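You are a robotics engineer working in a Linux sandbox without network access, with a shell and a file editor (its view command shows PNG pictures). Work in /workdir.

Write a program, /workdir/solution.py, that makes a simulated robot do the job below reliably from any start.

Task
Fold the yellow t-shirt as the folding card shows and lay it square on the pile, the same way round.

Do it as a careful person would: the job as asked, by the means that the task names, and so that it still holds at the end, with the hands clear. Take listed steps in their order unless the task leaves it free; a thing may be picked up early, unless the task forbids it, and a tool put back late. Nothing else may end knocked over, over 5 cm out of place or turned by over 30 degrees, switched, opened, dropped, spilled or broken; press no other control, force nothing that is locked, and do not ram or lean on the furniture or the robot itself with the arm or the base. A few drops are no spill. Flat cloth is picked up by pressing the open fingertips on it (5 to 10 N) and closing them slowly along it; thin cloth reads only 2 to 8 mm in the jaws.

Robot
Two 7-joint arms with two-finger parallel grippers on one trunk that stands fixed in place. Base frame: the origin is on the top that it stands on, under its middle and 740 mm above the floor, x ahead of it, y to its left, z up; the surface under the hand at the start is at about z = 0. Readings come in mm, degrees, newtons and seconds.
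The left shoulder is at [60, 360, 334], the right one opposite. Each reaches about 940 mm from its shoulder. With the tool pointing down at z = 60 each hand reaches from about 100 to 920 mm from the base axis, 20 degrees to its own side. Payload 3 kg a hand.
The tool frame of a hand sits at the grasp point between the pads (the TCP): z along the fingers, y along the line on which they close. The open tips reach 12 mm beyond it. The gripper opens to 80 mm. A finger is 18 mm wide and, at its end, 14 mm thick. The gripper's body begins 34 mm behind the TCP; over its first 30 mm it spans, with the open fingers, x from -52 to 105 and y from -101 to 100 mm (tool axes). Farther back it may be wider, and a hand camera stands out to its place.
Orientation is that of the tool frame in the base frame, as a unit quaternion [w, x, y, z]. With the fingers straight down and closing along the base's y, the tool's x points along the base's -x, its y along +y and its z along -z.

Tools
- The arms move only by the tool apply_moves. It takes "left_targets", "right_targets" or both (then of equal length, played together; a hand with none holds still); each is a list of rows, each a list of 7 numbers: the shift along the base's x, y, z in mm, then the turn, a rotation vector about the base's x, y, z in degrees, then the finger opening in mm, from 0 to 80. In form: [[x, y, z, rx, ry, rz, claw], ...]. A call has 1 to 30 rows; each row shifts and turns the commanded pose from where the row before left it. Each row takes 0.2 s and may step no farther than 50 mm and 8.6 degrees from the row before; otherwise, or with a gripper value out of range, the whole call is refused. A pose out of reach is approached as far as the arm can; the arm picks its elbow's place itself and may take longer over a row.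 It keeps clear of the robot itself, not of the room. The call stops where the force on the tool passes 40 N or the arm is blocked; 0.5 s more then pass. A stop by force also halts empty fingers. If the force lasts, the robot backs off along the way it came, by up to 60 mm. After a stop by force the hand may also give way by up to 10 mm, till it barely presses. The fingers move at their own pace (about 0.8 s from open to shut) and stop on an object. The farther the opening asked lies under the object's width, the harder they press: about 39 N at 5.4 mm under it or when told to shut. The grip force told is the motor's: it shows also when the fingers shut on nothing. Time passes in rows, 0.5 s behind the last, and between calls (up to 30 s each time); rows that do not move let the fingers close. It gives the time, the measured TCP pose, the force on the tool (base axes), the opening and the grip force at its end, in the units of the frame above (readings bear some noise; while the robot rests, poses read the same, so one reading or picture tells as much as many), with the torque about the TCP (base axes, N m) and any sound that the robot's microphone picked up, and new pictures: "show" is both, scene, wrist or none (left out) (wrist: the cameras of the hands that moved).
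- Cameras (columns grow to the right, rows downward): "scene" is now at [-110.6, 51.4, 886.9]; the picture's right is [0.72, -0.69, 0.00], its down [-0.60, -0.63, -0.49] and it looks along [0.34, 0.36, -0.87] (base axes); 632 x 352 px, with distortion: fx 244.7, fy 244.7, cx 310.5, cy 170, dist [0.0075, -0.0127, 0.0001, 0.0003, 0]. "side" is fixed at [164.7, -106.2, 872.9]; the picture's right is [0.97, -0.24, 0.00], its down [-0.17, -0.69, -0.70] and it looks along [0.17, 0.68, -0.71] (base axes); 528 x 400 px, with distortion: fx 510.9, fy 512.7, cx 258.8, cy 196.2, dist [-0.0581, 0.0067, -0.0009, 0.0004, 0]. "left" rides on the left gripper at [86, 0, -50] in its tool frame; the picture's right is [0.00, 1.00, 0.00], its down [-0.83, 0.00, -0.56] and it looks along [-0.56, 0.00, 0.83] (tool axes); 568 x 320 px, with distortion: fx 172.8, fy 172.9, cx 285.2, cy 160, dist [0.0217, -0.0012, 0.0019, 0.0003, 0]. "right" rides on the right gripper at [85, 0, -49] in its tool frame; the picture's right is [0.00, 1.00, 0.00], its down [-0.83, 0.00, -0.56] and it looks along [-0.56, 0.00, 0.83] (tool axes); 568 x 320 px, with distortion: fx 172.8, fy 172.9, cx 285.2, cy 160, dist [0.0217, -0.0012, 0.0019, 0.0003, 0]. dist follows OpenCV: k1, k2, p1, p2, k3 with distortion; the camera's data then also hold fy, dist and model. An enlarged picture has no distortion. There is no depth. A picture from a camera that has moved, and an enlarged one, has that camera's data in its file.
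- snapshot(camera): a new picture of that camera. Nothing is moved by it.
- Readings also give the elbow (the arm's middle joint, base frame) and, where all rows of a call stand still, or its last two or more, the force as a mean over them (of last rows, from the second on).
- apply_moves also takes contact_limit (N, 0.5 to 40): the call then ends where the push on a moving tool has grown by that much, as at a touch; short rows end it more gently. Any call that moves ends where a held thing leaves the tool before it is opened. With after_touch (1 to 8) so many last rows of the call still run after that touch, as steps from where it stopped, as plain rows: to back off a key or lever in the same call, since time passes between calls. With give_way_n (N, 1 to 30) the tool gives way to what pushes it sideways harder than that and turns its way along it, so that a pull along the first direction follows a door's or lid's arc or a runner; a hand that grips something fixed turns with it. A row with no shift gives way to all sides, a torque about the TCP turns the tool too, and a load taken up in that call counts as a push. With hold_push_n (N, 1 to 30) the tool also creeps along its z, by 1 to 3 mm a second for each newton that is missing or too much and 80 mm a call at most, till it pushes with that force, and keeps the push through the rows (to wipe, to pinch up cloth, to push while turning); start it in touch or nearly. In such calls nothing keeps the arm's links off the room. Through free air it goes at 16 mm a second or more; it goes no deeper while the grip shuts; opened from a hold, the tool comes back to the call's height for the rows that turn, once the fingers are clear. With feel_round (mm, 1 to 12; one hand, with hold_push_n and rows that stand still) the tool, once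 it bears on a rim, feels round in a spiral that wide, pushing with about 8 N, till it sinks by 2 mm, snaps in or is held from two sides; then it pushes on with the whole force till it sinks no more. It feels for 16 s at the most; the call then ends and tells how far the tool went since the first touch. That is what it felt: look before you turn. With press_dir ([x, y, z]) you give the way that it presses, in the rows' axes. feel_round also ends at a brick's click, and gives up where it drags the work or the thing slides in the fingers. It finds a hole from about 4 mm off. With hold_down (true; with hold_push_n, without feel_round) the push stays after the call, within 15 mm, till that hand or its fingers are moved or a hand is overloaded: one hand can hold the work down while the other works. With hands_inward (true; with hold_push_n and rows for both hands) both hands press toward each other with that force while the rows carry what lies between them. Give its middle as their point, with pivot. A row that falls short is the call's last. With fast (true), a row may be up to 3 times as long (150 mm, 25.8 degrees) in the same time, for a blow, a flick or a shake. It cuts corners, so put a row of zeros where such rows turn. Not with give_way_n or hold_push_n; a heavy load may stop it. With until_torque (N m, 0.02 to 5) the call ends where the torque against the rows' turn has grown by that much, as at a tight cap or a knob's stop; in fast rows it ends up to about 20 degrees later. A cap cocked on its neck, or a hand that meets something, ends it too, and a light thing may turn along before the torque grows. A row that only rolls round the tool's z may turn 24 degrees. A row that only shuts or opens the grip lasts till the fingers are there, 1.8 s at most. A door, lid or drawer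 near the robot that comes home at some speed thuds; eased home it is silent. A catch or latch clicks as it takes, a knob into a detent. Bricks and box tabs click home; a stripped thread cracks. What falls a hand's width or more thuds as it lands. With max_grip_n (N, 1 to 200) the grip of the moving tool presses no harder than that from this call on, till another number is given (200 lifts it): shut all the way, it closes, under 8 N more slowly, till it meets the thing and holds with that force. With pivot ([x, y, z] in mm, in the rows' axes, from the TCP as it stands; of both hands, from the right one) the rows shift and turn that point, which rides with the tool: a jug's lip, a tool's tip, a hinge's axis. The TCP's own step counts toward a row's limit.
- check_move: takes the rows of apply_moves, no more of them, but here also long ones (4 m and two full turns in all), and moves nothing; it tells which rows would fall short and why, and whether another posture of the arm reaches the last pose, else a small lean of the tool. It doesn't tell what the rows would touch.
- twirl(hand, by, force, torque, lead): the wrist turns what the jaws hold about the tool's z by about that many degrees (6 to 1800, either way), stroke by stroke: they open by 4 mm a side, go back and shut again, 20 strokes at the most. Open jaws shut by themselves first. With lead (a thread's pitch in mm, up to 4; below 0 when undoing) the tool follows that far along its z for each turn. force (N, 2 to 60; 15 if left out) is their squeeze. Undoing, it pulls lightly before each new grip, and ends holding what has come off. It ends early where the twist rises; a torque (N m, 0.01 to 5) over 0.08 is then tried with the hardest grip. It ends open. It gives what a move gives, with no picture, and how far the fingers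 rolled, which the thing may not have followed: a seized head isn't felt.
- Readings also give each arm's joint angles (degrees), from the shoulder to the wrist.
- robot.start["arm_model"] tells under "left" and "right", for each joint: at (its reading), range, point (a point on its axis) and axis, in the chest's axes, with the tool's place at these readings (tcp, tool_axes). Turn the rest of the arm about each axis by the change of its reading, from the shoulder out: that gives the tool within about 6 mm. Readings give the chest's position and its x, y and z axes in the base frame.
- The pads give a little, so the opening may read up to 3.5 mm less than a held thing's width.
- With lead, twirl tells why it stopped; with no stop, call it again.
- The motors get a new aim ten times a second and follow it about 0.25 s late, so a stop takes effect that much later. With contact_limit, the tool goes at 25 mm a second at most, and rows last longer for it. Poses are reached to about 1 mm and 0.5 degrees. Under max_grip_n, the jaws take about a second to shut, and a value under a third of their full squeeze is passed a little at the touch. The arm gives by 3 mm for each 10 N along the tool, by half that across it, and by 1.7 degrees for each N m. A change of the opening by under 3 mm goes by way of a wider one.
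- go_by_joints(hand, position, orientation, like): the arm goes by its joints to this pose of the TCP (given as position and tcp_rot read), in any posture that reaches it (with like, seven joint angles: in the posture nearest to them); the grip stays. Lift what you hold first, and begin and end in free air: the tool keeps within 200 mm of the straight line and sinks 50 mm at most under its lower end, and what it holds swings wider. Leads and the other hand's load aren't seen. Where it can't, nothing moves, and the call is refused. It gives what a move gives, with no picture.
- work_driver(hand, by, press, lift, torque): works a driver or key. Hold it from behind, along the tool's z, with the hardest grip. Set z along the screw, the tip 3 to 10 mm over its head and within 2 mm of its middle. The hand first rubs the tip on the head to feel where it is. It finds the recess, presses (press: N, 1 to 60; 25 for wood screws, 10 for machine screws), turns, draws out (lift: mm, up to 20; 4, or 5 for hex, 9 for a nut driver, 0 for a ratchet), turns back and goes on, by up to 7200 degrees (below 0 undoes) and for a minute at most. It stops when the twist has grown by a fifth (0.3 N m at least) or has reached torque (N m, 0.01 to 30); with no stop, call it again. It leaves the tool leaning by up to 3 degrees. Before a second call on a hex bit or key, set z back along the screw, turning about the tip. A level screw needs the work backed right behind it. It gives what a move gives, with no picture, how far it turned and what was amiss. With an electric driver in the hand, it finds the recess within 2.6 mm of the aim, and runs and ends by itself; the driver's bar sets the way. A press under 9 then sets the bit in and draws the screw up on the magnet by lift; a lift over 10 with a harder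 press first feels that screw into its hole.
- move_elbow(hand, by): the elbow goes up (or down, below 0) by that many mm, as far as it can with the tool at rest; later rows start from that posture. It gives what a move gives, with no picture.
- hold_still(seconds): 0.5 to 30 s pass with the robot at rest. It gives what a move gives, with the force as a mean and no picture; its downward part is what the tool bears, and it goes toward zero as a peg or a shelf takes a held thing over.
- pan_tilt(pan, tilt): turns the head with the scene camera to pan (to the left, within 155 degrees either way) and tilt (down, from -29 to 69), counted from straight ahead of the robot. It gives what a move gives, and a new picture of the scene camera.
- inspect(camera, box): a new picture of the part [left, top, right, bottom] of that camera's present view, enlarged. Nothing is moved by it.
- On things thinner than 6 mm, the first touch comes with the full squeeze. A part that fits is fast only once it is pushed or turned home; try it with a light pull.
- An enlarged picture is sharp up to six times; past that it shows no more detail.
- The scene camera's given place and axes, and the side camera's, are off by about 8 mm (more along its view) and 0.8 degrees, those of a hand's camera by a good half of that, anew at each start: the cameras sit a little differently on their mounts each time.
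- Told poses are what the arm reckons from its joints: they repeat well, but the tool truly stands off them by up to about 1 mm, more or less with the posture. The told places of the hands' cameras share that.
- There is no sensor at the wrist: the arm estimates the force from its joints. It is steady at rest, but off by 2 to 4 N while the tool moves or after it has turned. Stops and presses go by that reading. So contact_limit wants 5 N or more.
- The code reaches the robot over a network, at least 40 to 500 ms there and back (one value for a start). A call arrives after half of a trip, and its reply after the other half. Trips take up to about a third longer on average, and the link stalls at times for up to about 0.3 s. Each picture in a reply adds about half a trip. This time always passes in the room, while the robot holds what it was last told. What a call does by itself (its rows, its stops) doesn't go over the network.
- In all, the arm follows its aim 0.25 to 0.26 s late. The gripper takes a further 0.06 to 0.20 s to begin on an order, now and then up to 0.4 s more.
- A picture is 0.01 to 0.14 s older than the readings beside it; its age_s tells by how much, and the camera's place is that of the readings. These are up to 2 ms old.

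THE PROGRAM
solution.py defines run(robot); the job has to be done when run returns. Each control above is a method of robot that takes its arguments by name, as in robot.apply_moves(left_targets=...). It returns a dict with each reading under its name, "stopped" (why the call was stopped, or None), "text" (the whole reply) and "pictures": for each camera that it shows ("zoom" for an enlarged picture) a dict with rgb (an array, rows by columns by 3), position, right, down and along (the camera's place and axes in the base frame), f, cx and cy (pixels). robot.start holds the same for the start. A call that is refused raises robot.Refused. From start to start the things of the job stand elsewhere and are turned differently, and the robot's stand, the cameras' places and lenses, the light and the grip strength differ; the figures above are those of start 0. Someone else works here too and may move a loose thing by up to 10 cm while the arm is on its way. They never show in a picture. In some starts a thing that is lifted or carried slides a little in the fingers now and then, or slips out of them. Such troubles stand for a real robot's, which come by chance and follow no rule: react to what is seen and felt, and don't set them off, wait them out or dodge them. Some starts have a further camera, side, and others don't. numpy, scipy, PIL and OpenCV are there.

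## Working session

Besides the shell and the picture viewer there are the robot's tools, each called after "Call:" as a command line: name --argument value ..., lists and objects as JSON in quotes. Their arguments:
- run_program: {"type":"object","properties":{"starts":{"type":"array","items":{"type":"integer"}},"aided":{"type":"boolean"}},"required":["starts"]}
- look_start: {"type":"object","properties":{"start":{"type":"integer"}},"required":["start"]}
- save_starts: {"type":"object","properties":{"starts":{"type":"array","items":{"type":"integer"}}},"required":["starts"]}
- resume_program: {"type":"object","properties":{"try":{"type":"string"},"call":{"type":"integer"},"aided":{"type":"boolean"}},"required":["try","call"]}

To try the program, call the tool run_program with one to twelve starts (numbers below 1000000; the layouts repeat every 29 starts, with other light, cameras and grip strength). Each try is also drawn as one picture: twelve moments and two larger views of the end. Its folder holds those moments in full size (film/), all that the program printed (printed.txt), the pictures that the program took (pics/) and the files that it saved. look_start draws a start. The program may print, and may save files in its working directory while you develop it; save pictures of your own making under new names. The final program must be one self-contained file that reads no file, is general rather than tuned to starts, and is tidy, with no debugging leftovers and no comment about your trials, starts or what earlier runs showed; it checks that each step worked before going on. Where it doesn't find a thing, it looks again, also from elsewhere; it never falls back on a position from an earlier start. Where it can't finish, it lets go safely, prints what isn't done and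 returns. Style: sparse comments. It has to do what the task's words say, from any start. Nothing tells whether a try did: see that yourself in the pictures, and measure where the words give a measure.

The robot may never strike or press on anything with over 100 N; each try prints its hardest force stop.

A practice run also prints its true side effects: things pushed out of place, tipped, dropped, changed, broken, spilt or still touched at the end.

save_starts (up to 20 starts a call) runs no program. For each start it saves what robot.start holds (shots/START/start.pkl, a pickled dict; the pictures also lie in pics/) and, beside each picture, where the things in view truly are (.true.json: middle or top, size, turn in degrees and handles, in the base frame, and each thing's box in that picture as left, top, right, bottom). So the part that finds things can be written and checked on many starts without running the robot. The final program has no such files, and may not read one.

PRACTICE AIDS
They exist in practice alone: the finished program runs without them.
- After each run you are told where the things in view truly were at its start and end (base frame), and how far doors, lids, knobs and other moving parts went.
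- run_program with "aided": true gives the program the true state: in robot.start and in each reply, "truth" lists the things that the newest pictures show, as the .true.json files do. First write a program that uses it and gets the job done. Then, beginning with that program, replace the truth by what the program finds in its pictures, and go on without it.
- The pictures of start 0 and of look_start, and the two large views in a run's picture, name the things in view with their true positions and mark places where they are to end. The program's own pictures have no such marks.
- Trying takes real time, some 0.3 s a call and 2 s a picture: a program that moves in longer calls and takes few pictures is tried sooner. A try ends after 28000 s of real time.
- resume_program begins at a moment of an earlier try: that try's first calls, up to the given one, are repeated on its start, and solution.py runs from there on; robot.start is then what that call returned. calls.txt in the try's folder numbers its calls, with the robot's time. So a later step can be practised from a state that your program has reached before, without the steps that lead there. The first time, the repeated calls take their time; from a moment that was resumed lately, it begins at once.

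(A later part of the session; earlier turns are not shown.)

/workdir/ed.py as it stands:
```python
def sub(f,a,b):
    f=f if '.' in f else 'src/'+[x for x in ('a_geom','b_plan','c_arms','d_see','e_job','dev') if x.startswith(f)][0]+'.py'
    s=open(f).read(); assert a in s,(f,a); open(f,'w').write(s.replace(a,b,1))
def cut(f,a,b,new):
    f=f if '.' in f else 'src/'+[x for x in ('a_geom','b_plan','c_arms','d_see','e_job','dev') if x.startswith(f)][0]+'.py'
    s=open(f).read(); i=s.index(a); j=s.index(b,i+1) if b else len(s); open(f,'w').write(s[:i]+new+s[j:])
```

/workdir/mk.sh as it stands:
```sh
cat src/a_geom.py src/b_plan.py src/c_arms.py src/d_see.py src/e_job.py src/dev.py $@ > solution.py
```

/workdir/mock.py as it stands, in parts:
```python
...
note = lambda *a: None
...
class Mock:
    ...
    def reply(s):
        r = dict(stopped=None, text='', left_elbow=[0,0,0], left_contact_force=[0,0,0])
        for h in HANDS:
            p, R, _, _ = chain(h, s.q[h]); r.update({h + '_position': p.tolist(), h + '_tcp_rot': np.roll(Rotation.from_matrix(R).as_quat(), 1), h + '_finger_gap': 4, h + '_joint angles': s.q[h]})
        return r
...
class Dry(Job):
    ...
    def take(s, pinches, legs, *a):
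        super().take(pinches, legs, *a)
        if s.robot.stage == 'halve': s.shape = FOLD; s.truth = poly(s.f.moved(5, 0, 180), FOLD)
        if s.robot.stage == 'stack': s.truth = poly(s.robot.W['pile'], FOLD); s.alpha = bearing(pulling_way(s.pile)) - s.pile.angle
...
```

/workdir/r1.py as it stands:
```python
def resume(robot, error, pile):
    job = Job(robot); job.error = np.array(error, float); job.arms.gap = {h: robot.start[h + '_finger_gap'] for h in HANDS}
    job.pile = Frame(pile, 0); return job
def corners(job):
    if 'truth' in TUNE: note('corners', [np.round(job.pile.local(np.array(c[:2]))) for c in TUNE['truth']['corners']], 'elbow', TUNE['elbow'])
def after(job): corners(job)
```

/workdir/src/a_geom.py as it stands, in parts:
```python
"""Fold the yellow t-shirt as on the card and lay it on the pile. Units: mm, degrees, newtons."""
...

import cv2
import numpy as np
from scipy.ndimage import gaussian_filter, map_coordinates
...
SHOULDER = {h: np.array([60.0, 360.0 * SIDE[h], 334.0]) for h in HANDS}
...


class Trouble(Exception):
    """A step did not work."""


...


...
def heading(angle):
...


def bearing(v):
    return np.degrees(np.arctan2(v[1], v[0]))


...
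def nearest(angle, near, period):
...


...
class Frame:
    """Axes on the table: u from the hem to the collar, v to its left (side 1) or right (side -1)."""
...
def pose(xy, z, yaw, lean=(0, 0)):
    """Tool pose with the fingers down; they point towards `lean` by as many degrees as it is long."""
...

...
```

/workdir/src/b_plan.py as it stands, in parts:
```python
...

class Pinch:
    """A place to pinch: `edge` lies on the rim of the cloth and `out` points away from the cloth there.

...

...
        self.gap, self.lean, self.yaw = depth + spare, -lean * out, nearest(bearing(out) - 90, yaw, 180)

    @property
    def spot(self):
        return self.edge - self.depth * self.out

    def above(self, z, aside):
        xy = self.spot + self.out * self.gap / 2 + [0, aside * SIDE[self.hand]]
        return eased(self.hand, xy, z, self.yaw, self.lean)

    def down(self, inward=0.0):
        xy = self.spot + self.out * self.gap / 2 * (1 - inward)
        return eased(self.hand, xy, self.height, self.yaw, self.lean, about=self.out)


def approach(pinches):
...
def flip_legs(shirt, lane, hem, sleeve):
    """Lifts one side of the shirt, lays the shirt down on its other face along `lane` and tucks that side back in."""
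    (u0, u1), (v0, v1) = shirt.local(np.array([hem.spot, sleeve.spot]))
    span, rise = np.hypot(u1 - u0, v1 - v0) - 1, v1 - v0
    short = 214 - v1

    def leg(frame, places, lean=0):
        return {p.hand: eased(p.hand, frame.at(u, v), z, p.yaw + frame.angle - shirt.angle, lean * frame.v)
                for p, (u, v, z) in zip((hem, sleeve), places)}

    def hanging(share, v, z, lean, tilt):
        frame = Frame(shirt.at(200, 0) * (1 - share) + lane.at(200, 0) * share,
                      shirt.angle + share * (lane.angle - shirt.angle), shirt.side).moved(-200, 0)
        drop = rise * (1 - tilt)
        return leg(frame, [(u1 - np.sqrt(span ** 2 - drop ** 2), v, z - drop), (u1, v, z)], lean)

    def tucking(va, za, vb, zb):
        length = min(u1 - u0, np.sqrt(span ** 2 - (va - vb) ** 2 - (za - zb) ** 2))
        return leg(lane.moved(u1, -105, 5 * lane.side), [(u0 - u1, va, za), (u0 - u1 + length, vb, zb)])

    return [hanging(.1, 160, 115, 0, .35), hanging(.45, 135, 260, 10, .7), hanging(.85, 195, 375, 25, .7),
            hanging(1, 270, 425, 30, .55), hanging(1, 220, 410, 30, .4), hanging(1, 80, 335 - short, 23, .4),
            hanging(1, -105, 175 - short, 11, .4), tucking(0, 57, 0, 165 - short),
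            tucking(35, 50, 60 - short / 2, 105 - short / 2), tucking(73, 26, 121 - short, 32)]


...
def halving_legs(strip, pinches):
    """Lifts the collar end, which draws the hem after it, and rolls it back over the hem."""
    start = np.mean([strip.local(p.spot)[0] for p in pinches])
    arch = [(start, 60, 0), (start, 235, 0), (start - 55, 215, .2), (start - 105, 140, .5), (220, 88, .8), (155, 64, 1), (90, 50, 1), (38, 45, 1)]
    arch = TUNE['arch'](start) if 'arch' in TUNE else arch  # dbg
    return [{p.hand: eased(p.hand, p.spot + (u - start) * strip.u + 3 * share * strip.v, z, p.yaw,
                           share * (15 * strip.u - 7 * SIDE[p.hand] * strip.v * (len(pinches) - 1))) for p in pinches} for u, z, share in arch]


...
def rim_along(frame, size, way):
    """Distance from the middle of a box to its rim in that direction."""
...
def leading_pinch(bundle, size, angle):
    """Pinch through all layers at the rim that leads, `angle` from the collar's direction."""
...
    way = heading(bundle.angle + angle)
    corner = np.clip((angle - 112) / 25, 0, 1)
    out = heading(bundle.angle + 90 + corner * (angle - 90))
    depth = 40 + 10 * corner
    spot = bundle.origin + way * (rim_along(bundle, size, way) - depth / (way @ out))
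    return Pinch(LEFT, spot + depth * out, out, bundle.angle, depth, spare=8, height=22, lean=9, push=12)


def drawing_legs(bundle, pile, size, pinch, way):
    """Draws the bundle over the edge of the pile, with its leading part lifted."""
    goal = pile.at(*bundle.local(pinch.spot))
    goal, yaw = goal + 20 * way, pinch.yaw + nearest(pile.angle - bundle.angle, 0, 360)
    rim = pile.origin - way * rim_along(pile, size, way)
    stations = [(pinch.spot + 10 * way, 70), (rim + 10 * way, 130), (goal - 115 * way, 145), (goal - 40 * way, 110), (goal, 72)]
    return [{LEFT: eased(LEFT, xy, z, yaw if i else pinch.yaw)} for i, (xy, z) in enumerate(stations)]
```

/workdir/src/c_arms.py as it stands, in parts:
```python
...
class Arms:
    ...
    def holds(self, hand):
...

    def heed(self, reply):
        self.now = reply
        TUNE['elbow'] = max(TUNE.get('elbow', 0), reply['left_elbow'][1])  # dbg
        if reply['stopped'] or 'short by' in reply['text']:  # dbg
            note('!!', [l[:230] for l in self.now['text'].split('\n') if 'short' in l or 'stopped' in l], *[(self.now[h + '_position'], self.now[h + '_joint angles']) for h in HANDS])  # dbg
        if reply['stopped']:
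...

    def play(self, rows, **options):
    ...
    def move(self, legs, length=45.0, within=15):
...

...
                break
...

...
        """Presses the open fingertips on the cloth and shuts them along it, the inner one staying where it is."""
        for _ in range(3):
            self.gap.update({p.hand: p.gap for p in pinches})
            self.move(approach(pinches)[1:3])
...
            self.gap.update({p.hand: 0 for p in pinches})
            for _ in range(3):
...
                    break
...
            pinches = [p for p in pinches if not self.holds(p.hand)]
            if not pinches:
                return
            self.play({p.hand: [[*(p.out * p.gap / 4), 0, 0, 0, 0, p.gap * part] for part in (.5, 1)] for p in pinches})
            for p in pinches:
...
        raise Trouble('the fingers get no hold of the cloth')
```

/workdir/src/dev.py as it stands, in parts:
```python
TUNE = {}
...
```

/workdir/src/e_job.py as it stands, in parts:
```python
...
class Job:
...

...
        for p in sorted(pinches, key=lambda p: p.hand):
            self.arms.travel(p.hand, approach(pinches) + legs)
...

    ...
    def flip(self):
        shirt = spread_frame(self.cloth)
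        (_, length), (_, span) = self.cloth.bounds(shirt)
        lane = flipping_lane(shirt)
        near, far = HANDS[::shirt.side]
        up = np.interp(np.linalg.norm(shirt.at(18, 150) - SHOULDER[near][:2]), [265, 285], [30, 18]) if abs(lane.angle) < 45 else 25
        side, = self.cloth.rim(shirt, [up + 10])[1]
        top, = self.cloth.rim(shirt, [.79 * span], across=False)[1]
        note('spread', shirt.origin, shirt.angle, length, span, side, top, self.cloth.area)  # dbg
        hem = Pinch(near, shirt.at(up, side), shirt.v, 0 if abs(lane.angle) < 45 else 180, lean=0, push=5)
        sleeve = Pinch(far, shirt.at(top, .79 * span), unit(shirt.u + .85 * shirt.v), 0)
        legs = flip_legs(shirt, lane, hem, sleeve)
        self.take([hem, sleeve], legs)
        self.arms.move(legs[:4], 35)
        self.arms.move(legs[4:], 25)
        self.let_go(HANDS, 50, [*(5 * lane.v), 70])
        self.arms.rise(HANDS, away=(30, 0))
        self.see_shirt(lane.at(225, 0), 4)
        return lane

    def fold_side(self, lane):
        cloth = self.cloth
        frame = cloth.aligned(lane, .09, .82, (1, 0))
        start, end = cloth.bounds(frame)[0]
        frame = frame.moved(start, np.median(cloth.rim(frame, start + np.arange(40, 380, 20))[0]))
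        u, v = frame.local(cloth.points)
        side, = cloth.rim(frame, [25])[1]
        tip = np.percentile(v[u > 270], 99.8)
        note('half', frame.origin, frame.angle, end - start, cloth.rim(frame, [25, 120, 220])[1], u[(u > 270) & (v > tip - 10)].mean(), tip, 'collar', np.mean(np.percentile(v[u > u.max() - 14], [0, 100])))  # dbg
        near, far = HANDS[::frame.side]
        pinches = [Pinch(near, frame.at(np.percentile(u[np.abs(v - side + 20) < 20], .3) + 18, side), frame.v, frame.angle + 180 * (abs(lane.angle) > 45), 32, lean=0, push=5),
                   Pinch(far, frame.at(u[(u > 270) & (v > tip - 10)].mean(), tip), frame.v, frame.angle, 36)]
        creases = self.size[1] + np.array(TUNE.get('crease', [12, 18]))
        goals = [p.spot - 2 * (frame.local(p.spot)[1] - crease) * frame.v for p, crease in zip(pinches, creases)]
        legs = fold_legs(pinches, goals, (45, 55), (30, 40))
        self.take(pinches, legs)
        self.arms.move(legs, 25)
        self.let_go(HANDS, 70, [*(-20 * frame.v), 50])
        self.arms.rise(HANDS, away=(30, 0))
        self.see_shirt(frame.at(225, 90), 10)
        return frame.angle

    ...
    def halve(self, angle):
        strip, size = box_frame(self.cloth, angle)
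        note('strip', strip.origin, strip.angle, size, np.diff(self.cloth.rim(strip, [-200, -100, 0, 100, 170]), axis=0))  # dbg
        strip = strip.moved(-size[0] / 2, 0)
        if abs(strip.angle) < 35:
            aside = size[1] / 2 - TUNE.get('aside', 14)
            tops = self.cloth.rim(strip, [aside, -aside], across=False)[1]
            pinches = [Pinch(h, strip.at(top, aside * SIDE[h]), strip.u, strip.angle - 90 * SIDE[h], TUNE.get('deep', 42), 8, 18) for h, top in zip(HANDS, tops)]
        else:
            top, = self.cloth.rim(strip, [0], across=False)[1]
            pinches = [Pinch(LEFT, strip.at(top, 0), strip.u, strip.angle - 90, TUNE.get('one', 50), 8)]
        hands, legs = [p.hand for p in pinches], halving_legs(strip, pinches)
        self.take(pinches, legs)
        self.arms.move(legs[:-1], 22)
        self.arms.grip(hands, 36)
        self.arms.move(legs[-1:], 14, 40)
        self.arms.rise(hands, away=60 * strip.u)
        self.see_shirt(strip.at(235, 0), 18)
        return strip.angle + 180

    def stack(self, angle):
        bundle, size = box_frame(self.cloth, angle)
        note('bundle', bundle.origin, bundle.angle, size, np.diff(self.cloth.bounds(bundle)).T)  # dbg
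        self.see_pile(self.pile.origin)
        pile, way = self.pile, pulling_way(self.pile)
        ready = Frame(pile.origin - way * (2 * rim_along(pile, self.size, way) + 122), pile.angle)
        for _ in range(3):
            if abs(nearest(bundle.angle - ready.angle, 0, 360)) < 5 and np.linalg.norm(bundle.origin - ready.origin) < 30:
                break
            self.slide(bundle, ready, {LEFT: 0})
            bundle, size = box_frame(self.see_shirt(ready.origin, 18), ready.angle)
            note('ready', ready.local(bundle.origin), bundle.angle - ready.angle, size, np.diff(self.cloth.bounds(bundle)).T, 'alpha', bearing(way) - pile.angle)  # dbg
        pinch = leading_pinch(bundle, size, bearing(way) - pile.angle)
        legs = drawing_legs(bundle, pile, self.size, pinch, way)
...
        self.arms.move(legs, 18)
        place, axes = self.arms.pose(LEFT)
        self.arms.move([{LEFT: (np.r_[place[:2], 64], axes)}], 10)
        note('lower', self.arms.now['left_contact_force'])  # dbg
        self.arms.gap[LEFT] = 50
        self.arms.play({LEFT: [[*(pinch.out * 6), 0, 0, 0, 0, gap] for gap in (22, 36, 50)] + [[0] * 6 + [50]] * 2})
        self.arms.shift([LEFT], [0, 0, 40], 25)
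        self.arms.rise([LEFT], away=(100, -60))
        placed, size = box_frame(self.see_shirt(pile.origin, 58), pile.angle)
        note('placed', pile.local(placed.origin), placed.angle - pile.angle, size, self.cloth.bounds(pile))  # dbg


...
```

View /workdir/pics/s.png

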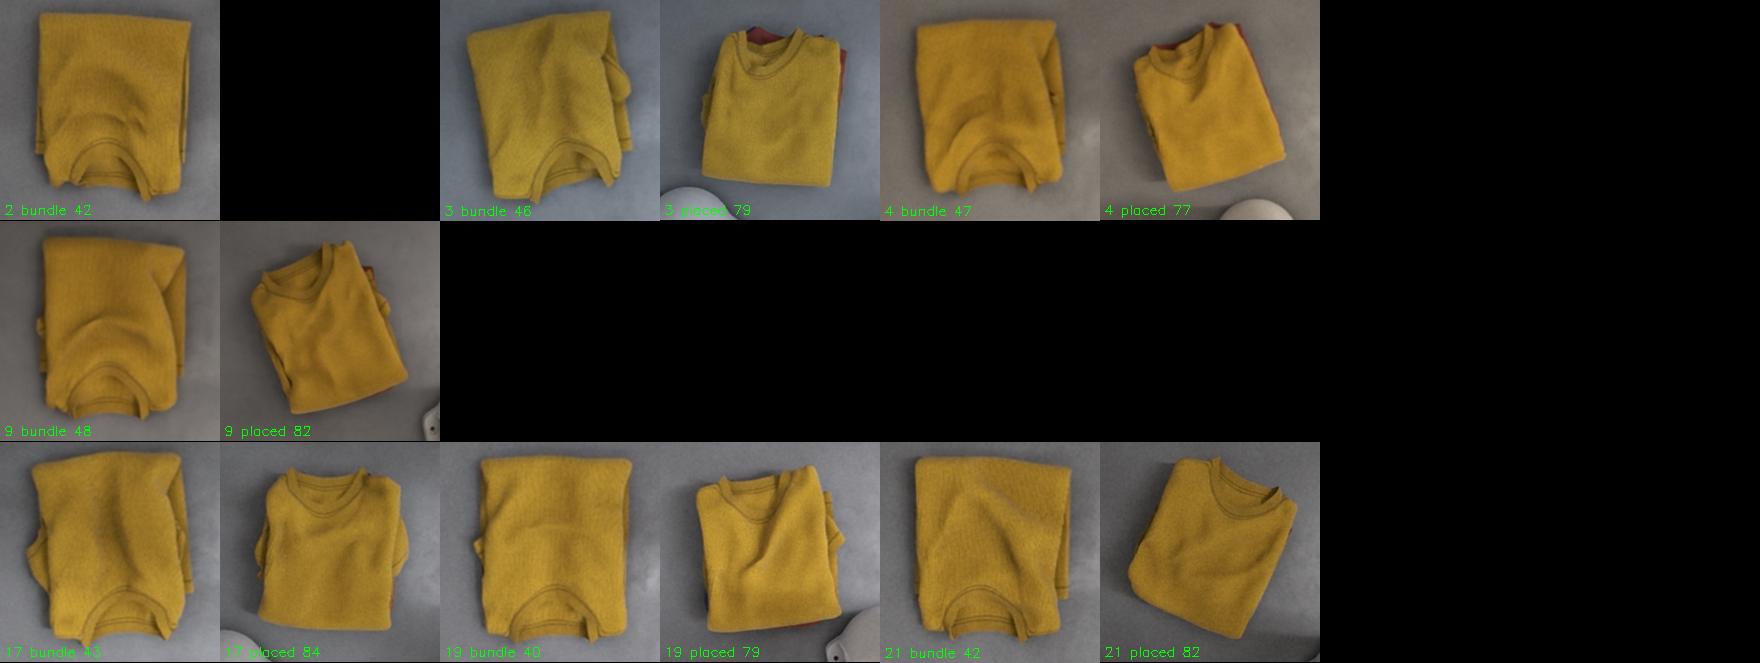

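```bash
cd /workdir; python - <<'E'
from ed import *
cut('b',"class Pinch:","    @property",'''class Pinch:
    """A place to pinch: `edge` lies on the rim of the cloth and `out` points away from the cloth there.

    The hand leans so that the outer finger gets under the rim while the inner one stands on the cloth."""

    def __init__(self, hand, edge, out, yaw, depth=34, spare=4, height=16, lean=3, push=8):
        self.hand, self.edge, self.out, self.depth, self.height, self.push = hand, edge, out, depth, height, push
        self.gap, self.lean, self.yaw = depth + spare, -lean * out, nearest(bearing(out) - 90, yaw, 180)

''')
sub('b',"spare=8, height=24, lean=TUNE.get('scoop', 10))","spare=8, height=22, lean=9, push=12)")
cut('c',"    def pinch(",None,'''    def press(self, pinches):
        """Lowers the open fingertips till the arm gives as much as their push should make it."""
        aim = {p.hand: p.height for p in pinches}
        for _ in range(6):
            lack = {p.hand: np.clip(GIVE * p.push + aim[p.hand] - self.pose(p.hand)[0][2], 0, 5) for p in pinches}
            if max(lack.values()) < .5:
                break
            aim = {h: aim[h] - lack[h] for h in aim}
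            self.play({h: [[0, 0, -lack[h] / 2, 0, 0, 0, self.gap[h]]] * 2 for h in aim})
        note('  press', _, [self.pose(h)[0][2] for h in aim], [self.pose(h)[0][2] - aim[h] for h in aim], [self.now[h + '_contact_force'][2] for h in aim])  # dbg

    def pinch(self, pinches):
        """Presses the open fingertips on the cloth and shuts them along it, the inner one staying where it is."""
        for _ in range(3):
            self.gap.update({p.hand: p.gap for p in pinches})
            self.move(approach(pinches)[1:3])
            with suppress(Stopped):
                self.press(pinches)
            self.gap.update({p.hand: 0 for p in pinches})
            for _ in range(3):
                with suppress(Stopped):
                    gaps = [self.now[p.hand + '_finger_gap'] for p in pinches]
                    self.play({p.hand: [[*(-p.out * gap / 6), 0, 0, 0, 0, gap * left / 3] for left in (2, 1, 0)] + [[0] * 7, [0, 0, 8, 0, 0, 0, 0]]
                               for p, gap in zip(pinches, gaps)})
                    break
            note(' shut', [self.now[p.hand + '_finger_gap'] for p in pinches])  # dbg
            pinches = [p for p in pinches if not self.holds(p.hand)]
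            if not pinches:
                return
            self.play({p.hand: [[*(p.out * p.gap / 4), 0, 0, 0, 0, p.gap * part] for part in (.5, 1)] for p in pinches})
            for p in pinches:
                p.depth, p.gap, p.push = p.depth + 3, min(p.gap + 7, 80), p.push + 2
        raise Trouble('the fingers get no hold of the cloth')
''')
sub('c',"            raise Trouble(reply['stopped'])","            raise Stopped(reply['stopped'])")
sub('c',"return self.now[hand + '_finger_gap'] > 1.3","return 1.3 < self.now[hand + '_finger_gap'] < 20")
sub('a','''    """A step did not work."""
''','''    """A step did not work."""


class Stopped(Trouble):
    """The robot ended a move early."""
''')
sub('a',"import cv2\n","from contextlib import suppress\n\nimport cv2\n")
sub('a',"\n\nclass Trouble","GIVE = .3  # mm that an arm gives for each newton along the tool\n\n\nclass Trouble")
sub('e',"def take(self, pinches, legs, push=9):","def take(self, pinches, legs):")
sub('e',"self.arms.pinch(pinches, push)","self.arms.pinch(pinches)")
sub('e',"self.take([pinch], legs, 13)","self.take([pinch], legs)")
sub('e',"0 if abs(lane.angle) < 45 else 180)","0 if abs(lane.angle) < 45 else 180, lean=0, push=5)")
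sub('e',"180 * (abs(lane.angle) > 45), 32)","180 * (abs(lane.angle) > 45), 32, lean=0, push=5)")
sub('e',"TUNE.get('deep', 42), 8)","TUNE.get('deep', 42), 8, 18)")
sub('e',"TUNE.get('crease', [8, 14])","TUNE.get('crease', [12, 18])")
sub('e',"Frame(pile.origin - way * 2 * rim_along(pile, self.size + 85, way), pile.angle)","Frame(pile.origin - way * (2 * rim_along(pile, self.size, way) + 122), pile.angle)")
sub('e',"leading_pinch(bundle, size, bearing(way) - pile.angle - 8)","leading_pinch(bundle, size, bearing(way) - pile.angle)")
sub('b',"    way = heading(bundle.angle + angle)\n","    angle -= np.interp(angle, [100, 120], [8, 2])\n    way = heading(bundle.angle + angle)\n")
sub('b',"(angle - 107) / 25","(angle - 112) / 25")
sub('b',"goal + 14 * heading(bearing(way) - 10)","goal + 20 * way")
sub('b',"tucking(81, 26, 131 - short, 32)","tucking(73, 26, 121 - short, 32)")
sub('b',"(start - 55, 225, .2), (start - 105, 160, .5), (220, 105, .8), (155, 72, 1), (88, 50, 1), (35, 45, 1)","(start - 55, 215, .2), (start - 105, 140, .5), (220, 88, .8), (155, 64, 1), (90, 50, 1), (38, 45, 1)")
sub('b',"6 * share * strip.v","3 * share * strip.v")
E
sh mk.sh r1.py; python mock.py 3 8 9
```

```text
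Traceback (most recent call last):
  File "/workdir/mock.py", line 74, in <module>
    r = Mock(n); j = Dry(r); j.survey(); j.stack(j.halve(j.fold_side(j.flip())))
                                                                     ~~~~~~^^
  File "/workdir/mock.py", line 58, in flip
    s.truth = poly(f, [(0, 0), (0, 268), (266, 259), (258, 296), (335, 339), (411, 232), (452, 147), (435, 92), (452, 37), (430, 0)]); return super().flip()
                                                                                                                                              ~~~~~~~~~~~~^^
  File "<string>", line 65, in flip
  File "/workdir/mock.py", line 67, in take
    super().take(pinches, legs, *a)
    ~~~~~~~~~~~~^^^^^^^^^^^^^^^^^^^
  File "<string>", line 47, in take
  File "<string>", line 107, in pinch
  File "<string>", line 99, in press
KeyError: 'right_contact_force'
```

Call:
run_program --starts '[26,17,2,8,12,13,4,25,14,20,1,23]' --aided true

```text
start 26: the program ran to its end; ended at 161 s after 79 calls; force stops 0; side effects: none; picture: runs/037_start26/film.png
truly, at the start (base frame, mm): yellow t-shirt middle [436.0, -99.0, 2.0], its own corners (two of the hem, then the upper outer ends) [[193.0, 50.0, 2.0], [217.0, -282.0, 2.0], [568.0, -343.0, 3.0], [533.0, 160.0, 3.0]], the middle of its top edge [639.0, -85.0, 2.0], 100% lying open; black thumb nut middle [436.0, -596.0, 70.0], turned -90.0 degrees; small wire guard middle [350.0, -510.0, 77.0], turned -90.0 degrees; spinner nut middle [350.0, -510.0, 61.0], turned -90.0 degrees; leaflet middle [689.0, -600.0, 133.0], turned -90.0 degrees; folding card middle [638.0, 337.0, 107.0], turned -95.0 degrees; cracked propeller middle [350.0, -510.0, 40.0], turned -70.0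 degrees; exhaust fan middle [350.0, -510.0, 37.0], turned -90.0 degrees; black thumb nut middle [264.0, -424.0, 70.0], turned -90.0 degrees; scrap tray middle [472.0, -750.0, 13.0], turned -90.0 degrees
truly, at the end (base frame, mm): yellow t-shirt middle [258.0, 258.0, 53.0], its own corners (two of the hem, then the upper outer ends) [[338.0, 265.0, 48.0], [328.0, 186.0, 53.0], [292.0, 266.0, 46.0], [237.0, 234.0, 51.0]], the middle of its top edge [369.0, 226.0, 43.0], 30% lying open; small wire guard middle [350.0, -510.0, 77.0], turned -90.0 degrees; spinner nut middle [350.0, -510.0, 61.0], turned -90.0 degrees; black thumb nut middle [264.0, -424.0, 70.0], turned -90.0 degrees; black thumb nut middle [436.0, -596.0, 70.0], turned -90.0 degrees; folded red t-shirt middle [284.0, 239.0, 31.0], turned -101.0 degrees; cracked propeller middle [350.0, -510.0, 40.0], turned -70.0 degrees; exhaust fan middle [350.0, -510.0, 37.0], turned -90.0 degrees; folded blue t-shirt middle [294.0, 237.0, 10.0], turned -103.0 degrees

start 17: the program ran to its end; ended at 159 s after 79 calls; force stops 0; side effects: none; picture: runs/037_start17/film.png
truly, at the start (base frame, mm): yellow t-shirt middle [436.0, -99.0, 2.0], its own corners (two of the hem, then the upper outer ends) [[193.0, 50.0, 2.0], [217.0, -282.0, 2.0], [568.0, -343.0, 3.0], [533.0, 160.0, 3.0]], the middle of its top edge [639.0, -85.0, 2.0], 100% lying open; small wire guard middle [350.0, -510.0, 77.0], turned -90.0 degrees; black thumb nut middle [436.0, -596.0, 70.0], turned -90.0 degrees; spinner nut middle [350.0, -510.0, 61.0], turned -90.0 degrees; cracked propeller middle [350.0, -510.0, 40.0], turned -70.0 degrees; exhaust fan middle [350.0, -510.0, 37.0], turned -90.0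 degrees; leaflet middle [689.0, -600.0, 133.0], turned -90.0 degrees; black thumb nut middle [264.0, -424.0, 70.0], turned -90.0 degrees; folding card middle [627.0, 349.0, 107.0], turned -85.0 degrees; scrap tray middle [472.0, -750.0, 13.0], turned -90.0 degrees
truly, at the end (base frame, mm): yellow t-shirt middle [261.0, 149.0, 43.0], its own corners (two of the hem, then the upper outer ends) [[348.0, 59.0, 23.0], [278.0, 21.0, 11.0], [270.0, 61.0, 14.0], [245.0, 292.0, 22.0]], the middle of its top edge [369.0, 169.0, 43.0], 35% lying open; small wire guard middle [350.0, -510.0, 77.0], turned -90.0 degrees; spinner nut middle [350.0, -510.0, 61.0], turned -90.0 degrees; black thumb nut middle [264.0, -424.0, 70.0], turned -90.0 degrees; black thumb nut middle [436.0, -596.0, 70.0], turned -90.0 degrees; folded red t-shirt middle [270.0, 192.0, 31.0], turned -91.0 degrees; cracked propeller middle [350.0, -510.0, 40.0], turned -70.0 degrees; exhaust fan middle [350.0, -510.0, 37.0], turned -90.0 degrees; folded blue t-shirt middle [280.0, 192.0, 10.0], turned -93.0 degrees

start 2: the program ran to its end; ended at 168 s after 80 calls; force stops 0; side effects: none; picture: runs/037_start2/film.png
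truly, at the start (base frame, mm): yellow t-shirt middle [436.0, 1.0, 2.0], its own corners (two of the hem, then the upper outer ends) [[193.0, 150.0, 2.0], [217.0, -182.0, 2.0], [568.0, -243.0, 3.0], [533.0, 260.0, 3.0]], the middle of its top edge [639.0, 15.0, 2.0], 100% lying open; folding card middle [676.0, 372.0, 107.0], turned -86.0 degrees; folded red t-shirt middle [343.0, 393.0, 31.0], turned -120.0 degrees; folded blue t-shirt middle [352.0, 395.0, 10.0], turned -123.0 degrees; leaflet middle [689.0, -500.0, 133.0], turned -90.0 degrees; small wire guard middle [350.0, -410.0, 77.0], turned -90.0 degrees; black thumb nut middle [436.0, -496.0, 70.0], turned -90.0 degrees; spinner nut middle [350.0, -410.0, 61.0], turned -90.0 degrees; cracked propeller middle [350.0, -410.0, 40.0], turned -70.0 degrees; exhaust fan middle [350.0, -410.0, 37.0], turned -90.0 degrees; black thumb nut middle [264.0, -324.0, 70.0], turned -90.0 degrees
truly, at the end (base frame, mm): yellow t-shirt middle [316.0, 401.0, 53.0], its own corners (two of the hem, then the upper outer ends) [[388.0, 382.0, 51.0], [357.0, 324.0, 48.0], [332.0, 410.0, 46.0], [362.0, 428.0, 51.0]], the middle of its top edge [418.0, 335.0, 51.0], 30% lying open; small wire guard middle [350.0, -410.0, 77.0], turned -90.0 degrees; black thumb nut middle [436.0, -496.0, 70.0], turned -90.0 degrees; spinner nut middle [350.0, -410.0, 61.0], turned -90.0 degrees; cracked propeller middle [350.0, -410.0, 40.0], turned -70.0 degrees; exhaust fan middle [350.0, -410.0, 37.0], turned -90.0 degrees; black thumb nut middle [264.0, -324.0, 70.0], turned -90.0 degrees; folded red t-shirt middle [343.0, 393.0, 31.0], turned -120.0 degrees; folded blue t-shirt middle [352.0, 395.0, 10.0], turned -123.0 degrees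; leaflet middle [689.0, -500.0, 133.0], turned -90.0 degrees; folding card middle [678.0, 374.0, 107.0], turned -86.0 degrees

start 8: the program ran to its end; ended at 181 s after 78 calls; force stops 0; side effects: none; picture: runs/037_start8/film.png
truly, at the start (base frame, mm): yellow t-shirt middle [436.0, 0.0, 2.0], its own corners (two of the hem, then the upper outer ends) [[193.0, 150.0, 2.0], [217.0, -182.0, 2.0], [568.0, -243.0, 3.0], [533.0, 260.0, 3.0]], the middle of its top edge [639.0, 15.0, 2.0], 100% lying open; small wire guard middle [350.0, -410.0, 77.0], turned -90.0 degrees; spinner nut middle [350.0, -410.0, 61.0], turned -90.0 degrees; black thumb nut middle [264.0, -324.0, 70.0], turned -90.0 degrees; cracked propeller middle [350.0, -410.0, 40.0], turned -70.0 degrees; exhaust fan middle [350.0, -410.0, 37.0], turned -90.0 degrees; black thumb nut middle [436.0, -496.0, 70.0], turned -90.0 degrees; folded red t-shirt middle [422.0, 392.0, 31.0], turned -78.0 degrees; folded blue t-shirt middle [432.0, 404.0, 10.0], turned -81.0 degrees; folding card middle [684.0, 407.0, 107.0], turned -92.0 degrees; leaflet middle [689.0, -500.0, 133.0], turned -90.0 degrees
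truly, at the end (base frame, mm): yellow t-shirt middle [413.0, 393.0, 55.0], its own corners (two of the hem, then the upper outer ends) [[468.0, 471.0, 49.0], [505.0, 383.0, 48.0], [433.0, 331.0, 50.0], [419.0, 456.0, 51.0]], the middle of its top edge [521.0, 422.0, 43.0], 28% lying open; small wire guard middle [350.0, -410.0, 77.0], turned -90.0 degrees; black thumb nut middle [436.0, -496.0, 70.0], turned -90.0 degrees; spinner nut middle [350.0, -410.0, 61.0], turned -90.0 degrees; cracked propeller middle [350.0, -410.0, 40.0], turned -70.0 degrees; exhaust fan middle [350.0, -410.0, 37.0], turned -90.0 degrees; black thumb nut middle [264.0, -324.0, 70.0], turned -90.0 degrees; folded red t-shirt middle [422.0, 392.0, 31.0], turned -78.0 degrees; folding card middle [684.0, 407.0, 107.0], turned -92.0 degrees; folded blue t-shirt middle [432.0, 404.0, 10.0], turned -81.0 degrees; leaflet middle [689.0, -500.0, 133.0], turned -90.0 degrees

start 12: the program ran to its end; ended at 151 s after 81 calls; force stops 0; side effects: none; picture: runs/037_start12/film.png
truly, at the start (base frame, mm): yellow t-shirt middle [436.0, 0.0, 2.0], its own corners (two of the hem, then the upper outer ends) [[193.0, 150.0, 2.0], [217.0, -182.0, 2.0], [568.0, -243.0, 3.0], [533.0, 260.0, 3.0]], the middle of its top edge [639.0, 15.0, 2.0], 100% lying open; folding card middle [642.0, 457.0, 107.0], turned -88.0 degrees; leaflet middle [689.0, -500.0, 133.0], turned -90.0 degrees; small wire guard middle [350.0, -410.0, 77.0], turned -90.0 degrees; folded red t-shirt middle [342.0, 416.0, 31.0], turned -102.0 degrees; black thumb nut middle [436.0, -496.0, 70.0], turned -90.0 degrees; spinner nut middle [350.0, -410.0, 61.0], turned -90.0 degrees; folded blue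 t-shirt middle [351.0, 415.0, 10.0], turned -105.0 degrees; cracked propeller middle [350.0, -410.0, 40.0], turned -70.0 degrees; exhaust fan middle [350.0, -410.0, 37.0], turned -90.0 degrees; black thumb nut middle [264.0, -324.0, 70.0], turned -90.0 degrees
truly, at the end (base frame, mm): yellow t-shirt middle [316.0, 400.0, 53.0], its own corners (two of the hem, then the upper outer ends) [[413.0, 416.0, 52.0], [390.0, 343.0, 48.0], [338.0, 425.0, 58.0], [358.0, 484.0, 66.0]], the middle of its top edge [424.0, 354.0, 43.0], 29% lying open; small wire guard middle [350.0, -410.0, 77.0], turned -90.0 degrees; black thumb nut middle [436.0, -496.0, 70.0], turned -90.0 degrees; spinner nut middle [350.0, -410.0, 61.0], turned -90.0 degrees; cracked propeller middle [350.0, -410.0, 40.0], turned -70.0 degrees; exhaust fan middle [350.0, -410.0, 37.0], turned -90.0 degrees; folded red t-shirt middle [342.0, 416.0, 31.0], turned -102.0 degrees; black thumb nut middle [264.0, -324.0, 70.0], turned -90.0 degrees; folded blue t-shirt middle [351.0, 415.0, 10.0], turned -105.0 degrees; folding card middle [642.0, 457.0, 107.0], turned -88.0 degrees; leaflet middle [689.0, -500.0, 133.0], turned -90.0 degrees

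start 13: the program ran to its end; ended at 173 s after 81 calls; force stops 0; side effects: none; picture: runs/037_start13/film.png
truly, at the start (base frame, mm): yellow t-shirt middle [436.0, 0.0, 2.0], its own corners (two of the hem, then the upper outer ends) [[193.0, 150.0, 2.0], [217.0, -182.0, 2.0], [568.0, -243.0, 3.0], [533.0, 260.0, 3.0]], the middle of its top edge [639.0, 15.0, 2.0], 100% lying open; folding card middle [668.0, 418.0, 107.0], turned -96.0 degrees; leaflet middle [689.0, -500.0, 133.0], turned -90.0 degrees; small wire guard middle [350.0, -410.0, 77.0], turned -90.0 degrees; black thumb nut middle [436.0, -496.0, 70.0], turned -90.0 degrees; cracked propeller middle [350.0, -410.0, 40.0], turned -70.0 degrees; exhaust fan middle [350.0, -410.0, 37.0], turned -90.0 degrees; folded red t-shirt middle [351.0, 371.0, 31.0], turned -88.0 degrees; black thumb nut middle [264.0, -324.0, 70.0], turned -90.0 degrees; folded blue t-shirt middle [361.0, 376.0, 10.0], turned -91.0 degrees
truly, at the end (base frame, mm): yellow t-shirt middle [328.0, 378.0, 54.0], its own corners (two of the hem, then the upper outer ends) [[390.0, 424.0, 51.0], [398.0, 346.0, 49.0], [345.0, 412.0, 47.0], [334.0, 482.0, 47.0]], the middle of its top edge [444.0, 380.0, 55.0], 30% lying open; small wire guard middle [350.0, -410.0, 77.0], turned -90.0 degrees; black thumb nut middle [436.0, -496.0, 70.0], turned -90.0 degrees; cracked propeller middle [350.0, -410.0, 40.0], turned -70.0 degrees; exhaust fan middle [350.0, -410.0, 37.0], turned -90.0 degrees; black thumb nut middle [264.0, -324.0, 70.0], turned -90.0 degrees; folded red t-shirt middle [351.0, 371.0, 31.0], turned -88.0 degrees; folded blue t-shirt middle [361.0, 376.0, 10.0], turned -91.0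 degrees; folding card middle [668.0, 418.0, 107.0], turned -96.0 degrees; leaflet middle [689.0, -500.0, 133.0], turned -90.0 degrees

start 4: the program ran to its end; ended at 187 s after 82 calls; force stops 0; side effects: none; picture: runs/037_start4/film.png
truly, at the start (base frame, mm): yellow t-shirt middle [436.0, 100.0, 2.0], its own corners (two of the hem, then the upper outer ends) [[193.0, 250.0, 2.0], [217.0, -82.0, 2.0], [568.0, -143.0, 3.0], [533.0, 360.0, 3.0]], the middle of its top edge [639.0, 115.0, 2.0], 100% lying open; folding card middle [662.0, 548.0, 107.0], turned -88.0 degrees; leaflet middle [689.0, -400.0, 133.0], turned -90.0 degrees; folded red t-shirt middle [292.0, 453.0, 31.0], turned -64.0 degrees; folded blue t-shirt middle [299.0, 459.0, 10.0], turned -67.0 degrees; small wire guard middle [350.0, -310.0, 77.0], turned -90.0 degrees; black thumb nut middle [436.0, -396.0, 70.0], turned -90.0 degrees; cracked propeller middle [350.0, -310.0, 40.0], turned -70.0 degrees; exhaust fan middle [350.0, -310.0, 37.0], turned -90.0 degrees
truly, at the end (base frame, mm): yellow t-shirt middle [267.0, 449.0, 56.0], its own corners (two of the hem, then the upper outer ends) [[329.0, 513.0, 50.0], [364.0, 452.0, 49.0], [292.0, 400.0, 50.0], [256.0, 511.0, 50.0]], the middle of its top edge [366.0, 486.0, 51.0], 27% lying open; black thumb nut middle [436.0, -396.0, 70.0], turned -90.0 degrees; small wire guard middle [350.0, -310.0, 77.0], turned -90.0 degrees; folded red t-shirt middle [292.0, 453.0, 31.0], turned -64.0 degrees; cracked propeller middle [350.0, -310.0, 40.0], turned -70.0 degrees; exhaust fan middle [350.0, -310.0, 37.0], turned -90.0 degrees; folded blue t-shirt middle [299.0, 459.0, 10.0], turned -67.0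 degrees; black thumb nut middle [264.0, -224.0, 70.0], turned -90.0 degrees; scrap tray middle [472.0, -550.0, 13.0], turned -90.0 degrees; new propeller middle [270.0, -535.0, 13.0], turned -93.0 degrees; leaflet middle [689.0, -400.0, 133.0], turned -90.0 degrees

start 25: the program ran to its end; ended at 175 s after 80 calls; force stops 0; side effects: none; picture: runs/037_start25/film.png
truly, at the start (base frame, mm): yellow t-shirt middle [436.0, 100.0, 2.0], its own corners (two of the hem, then the upper outer ends) [[193.0, 250.0, 2.0], [217.0, -82.0, 2.0], [568.0, -143.0, 3.0], [533.0, 360.0, 3.0]], the middle of its top edge [639.0, 115.0, 2.0], 100% lying open; folding card middle [586.0, 550.0, 107.0], turned -91.0 degrees; folded red t-shirt middle [298.0, 484.0, 31.0], turned -116.0 degrees; folded blue t-shirt middle [307.0, 488.0, 10.0], turned -119.0 degrees; small wire guard middle [350.0, -310.0, 77.0], turned -90.0 degrees; spinner nut middle [350.0, -310.0, 61.0], turned -90.0 degrees; black thumb nut middle [264.0, -224.0, 70.0], turned -90.0 degrees; cracked propeller middle [350.0, -310.0, 40.0], turned -70.0 degrees; leaflet middle [689.0, -400.0, 133.0], turned -90.0 degrees; black thumb nut middle [436.0, -396.0, 70.0], turned -90.0 degrees; exhaust fan middle [350.0, -310.0, 37.0], turned -90.0 degrees
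truly, at the end (base frame, mm): yellow t-shirt middle [277.0, 488.0, 53.0], its own corners (two of the hem, then the upper outer ends) [[378.0, 491.0, 51.0], [343.0, 422.0, 48.0], [229.0, 380.0, 22.0], [320.0, 552.0, 50.0]], the middle of its top edge [380.0, 440.0, 43.0], 30% lying open; black thumb nut middle [436.0, -396.0, 70.0], turned -90.0 degrees; small wire guard middle [350.0, -310.0, 77.0], turned -90.0 degrees; spinner nut middle [350.0, -310.0, 61.0], turned -90.0 degrees; folded red t-shirt middle [298.0, 484.0, 31.0], turned -116.0 degrees; cracked propeller middle [350.0, -310.0, 40.0], turned -70.0 degrees; exhaust fan middle [350.0, -310.0, 37.0], turned -90.0 degrees; folded blue t-shirt middle [307.0, 488.0, 10.0], turned -119.0 degrees; folding card middle [586.0, 550.0, 107.0], turned -91.0 degrees; black thumb nut middle [264.0, -224.0, 70.0], turned -90.0 degrees; scrap tray middle [472.0, -550.0, 13.0], turned -90.0 degrees; new propeller middle [270.0, -535.0, 13.0], turned -93.0 degrees; leaflet middle [689.0, -400.0, 133.0], turned -90.0 degrees

start 14: the program ran to its end; ended at 164 s after 81 calls; force stops 0; side effects: none; picture: runs/037_start14/film.png
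truly, at the start (base frame, mm): yellow t-shirt middle [436.0, 200.0, 2.0], its own corners (two of the hem, then the upper outer ends) [[193.0, 350.0, 2.0], [217.0, 18.0, 2.0], [568.0, -43.0, 3.0], [533.0, 460.0, 3.0]], the middle of its top edge [639.0, 215.0, 2.0], 100% lying open; folded red t-shirt middle [241.0, 547.0, 31.0], turned -85.0 degrees; small wire guard middle [350.0, -210.0, 77.0], turned -90.0 degrees; folding card middle [689.0, 535.0, 107.0], turned -90.0 degrees; spinner nut middle [350.0, -210.0, 61.0], turned -90.0 degrees; folded blue t-shirt middle [253.0, 555.0, 10.0], turned -87.0 degrees; cracked propeller middle [350.0, -210.0, 40.0], turned -70.0 degrees; exhaust fan middle [350.0, -210.0, 37.0], turned -90.0 degrees; black thumb nut middle [436.0, -296.0, 70.0], turned -90.0 degrees
truly, at the end (base frame, mm): yellow t-shirt middle [234.0, 540.0, 54.0], its own corners (two of the hem, then the upper outer ends) [[313.0, 608.0, 53.0], [328.0, 532.0, 50.0], [260.0, 427.0, 37.0], [220.0, 603.0, 50.0]], the middle of its top edge [342.0, 581.0, 43.0], 28% lying open; black thumb nut middle [436.0, -296.0, 70.0], turned -90.0 degrees; folded red t-shirt middle [241.0, 547.0, 31.0], turned -85.0 degrees; folded blue t-shirt middle [253.0, 555.0, 10.0], turned -87.0 degrees; small wire guard middle [350.0, -210.0, 77.0], turned -90.0 degrees; scrap tray middle [472.0, -450.0, 13.0], turned -90.0 degrees; spinner nut middle [350.0, -210.0, 61.0], turned -90.0 degrees; new propeller middle [270.0, -435.0, 13.0], turned -93.0 degrees; cracked propeller middle [350.0, -210.0, 40.0], turned -70.0 degrees; exhaust fan middle [350.0, -210.0, 37.0], turned -90.0 degrees; leaflet middle [689.0, -300.0, 133.0], turned -90.0 degrees

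start 20: the program ran to its end; ended at 156 s after 81 calls; force stops 0; side effects: none; picture: runs/037_start20/film.png
truly, at the start (base frame, mm): yellow t-shirt middle [436.0, 200.0, 2.0], its own corners (two of the hem, then the upper outer ends) [[193.0, 350.0, 2.0], [217.0, 18.0, 2.0], [568.0, -43.0, 3.0], [533.0, 460.0, 3.0]], the middle of its top edge [639.0, 215.0, 2.0], 100% lying open; folded red t-shirt middle [223.0, 565.0, 31.0], turned -96.0 degrees; folded blue t-shirt middle [233.0, 562.0, 10.0], turned -98.0 degrees; small wire guard middle [350.0, -210.0, 77.0], turned -90.0 degrees; black thumb nut middle [264.0, -124.0, 70.0], turned -90.0 degrees; black thumb nut middle [436.0, -296.0, 70.0], turned -90.0 degrees; cracked propeller middle [350.0, -210.0, 40.0], turned -70.0 degrees; exhaust fan middle [350.0, -210.0, 37.0], turned -90.0 degrees; leaflet middle [689.0, -300.0, 133.0], turned -90.0 degrees; folding card middle [656.0, 625.0, 107.0], turned -85.0 degrees
truly, at the end (base frame, mm): yellow t-shirt middle [200.0, 559.0, 54.0], its own corners (two of the hem, then the upper outer ends) [[289.0, 589.0, 51.0], [284.0, 513.0, 55.0], [180.0, 459.0, 44.0], [237.0, 640.0, 52.0]], the middle of its top edge [312.0, 545.0, 43.0], 28% lying open; black thumb nut middle [436.0, -296.0, 70.0], turned -90.0 degrees; folded red t-shirt middle [223.0, 565.0, 31.0], turned -96.0 degrees; small wire guard middle [350.0, -210.0, 77.0], turned -90.0 degrees; folded blue t-shirt middle [233.0, 562.0, 10.0], turned -98.0 degrees; scrap tray middle [472.0, -450.0, 13.0], turned -90.0 degrees; spinner nut middle [350.0, -210.0, 61.0], turned -90.0 degrees; new propeller middle [270.0, -435.0, 13.0], turned -93.0 degrees;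 cracked propeller middle [350.0, -210.0, 40.0], turned -70.0 degrees; exhaust fan middle [350.0, -210.0, 37.0], turned -90.0 degrees; leaflet middle [689.0, -300.0, 133.0], turned -90.0 degrees

start 1: the program ran to its end; ended at 164 s after 83 calls; force stops 0; side effects: none; picture: runs/037_start1/film.png
truly, at the start (base frame, mm): yellow t-shirt middle [436.0, 301.0, 2.0], its own corners (two of the hem, then the upper outer ends) [[193.0, 450.0, 2.0], [217.0, 118.0, 2.0], [568.0, 57.0, 3.0], [533.0, 560.0, 3.0]], the middle of its top edge [638.0, 315.0, 2.0], 100% lying open; folded red t-shirt middle [249.0, 595.0, 31.0], turned -64.0 degrees; folded blue t-shirt middle [256.0, 601.0, 10.0], turned -67.0 degrees; small wire guard middle [350.0, -110.0, 77.0], turned -90.0 degrees; leaflet middle [689.0, -200.0, 133.0], turned -90.0 degrees; black thumb nut middle [436.0, -196.0, 70.0], turned -90.0 degrees; cracked propeller middle [350.0, -110.0, 40.0], turned -70.0 degrees; black thumb nut middle [264.0, -24.0, 70.0], turned -90.0 degrees; exhaust fan middle [350.0, -110.0, 37.0], turned -90.0 degrees; folding card middle [657.0, 755.0, 107.0], turned -91.0 degrees
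truly, at the end (base frame, mm): yellow t-shirt middle [233.0, 594.0, 54.0], its own corners (two of the hem, then the upper outer ends) [[279.0, 683.0, 50.0], [311.0, 606.0, 48.0], [274.0, 507.0, 52.0], [213.0, 655.0, 50.0]], the middle of its top edge [342.0, 634.0, 43.0], 30% lying open; folded red t-shirt middle [244.0, 603.0, 31.0], turned -66.0 degrees; folded blue t-shirt middle [255.0, 602.0, 10.0], turned -67.0 degrees; black thumb nut middle [436.0, -196.0, 70.0], turned -90.0 degrees; scrap tray middle [472.0, -350.0, 13.0], turned -90.0 degrees; new propeller middle [270.0, -335.0, 13.0], turned -93.0 degrees

start 23: the program ran to its end; ended at 175 s after 80 calls; force stops 0; side effects: none; picture: runs/037_start23/film.png
truly, at the start (base frame, mm): yellow t-shirt middle [436.0, 1.0, 2.0], its own corners (two of the hem, then the upper outer ends) [[193.0, 150.0, 2.0], [217.0, -182.0, 2.0], [568.0, -243.0, 3.0], [533.0, 260.0, 3.0]], the middle of its top edge [639.0, 15.0, 2.0], 100% lying open; small wire guard middle [350.0, -410.0, 77.0], turned -90.0 degrees; folding card middle [668.0, 447.0, 107.0], turned -96.0 degrees; black thumb nut middle [264.0, -324.0, 70.0], turned -90.0 degrees; cracked propeller middle [350.0, -410.0, 40.0], turned -70.0 degrees; black thumb nut middle [436.0, -496.0, 70.0], turned -90.0 degrees; exhaust fan middle [350.0, -410.0, 37.0], turned -90.0 degrees; leaflet middle [689.0, -500.0, 133.0], turned -90.0 degrees; folded red t-shirt middle [346.0, 415.0, 31.0], turned -72.0 degrees; folded blue t-shirt middle [355.0, 425.0, 10.0], turned -75.0 degrees
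truly, at the end (base frame, mm): yellow t-shirt middle [328.0, 415.0, 54.0], its own corners (two of the hem, then the upper outer ends) [[384.0, 488.0, 51.0], [411.0, 415.0, 48.0], [377.0, 311.0, 33.0], [297.0, 490.0, 53.0]], the middle of its top edge [432.0, 457.0, 46.0], 28% lying open; small wire guard middle [350.0, -410.0, 77.0], turned -90.0 degrees; black thumb nut middle [436.0, -496.0, 70.0], turned -90.0 degrees; cracked propeller middle [350.0, -410.0, 40.0], turned -70.0 degrees; exhaust fan middle [350.0, -410.0, 37.0], turned -90.0 degrees; black thumb nut middle [264.0, -324.0, 70.0], turned -90.0 degrees; folded red t-shirt middle [346.0, 415.0, 31.0], turned -72.0 degrees; folded blue t-shirt middle [355.0, 425.0, 10.0], turned -75.0 degrees; folding card middle [668.0, 447.0, 107.0], turned -96.0 degrees; leaflet middle [689.0, -500.0, 133.0], turned -90.0 degrees
```

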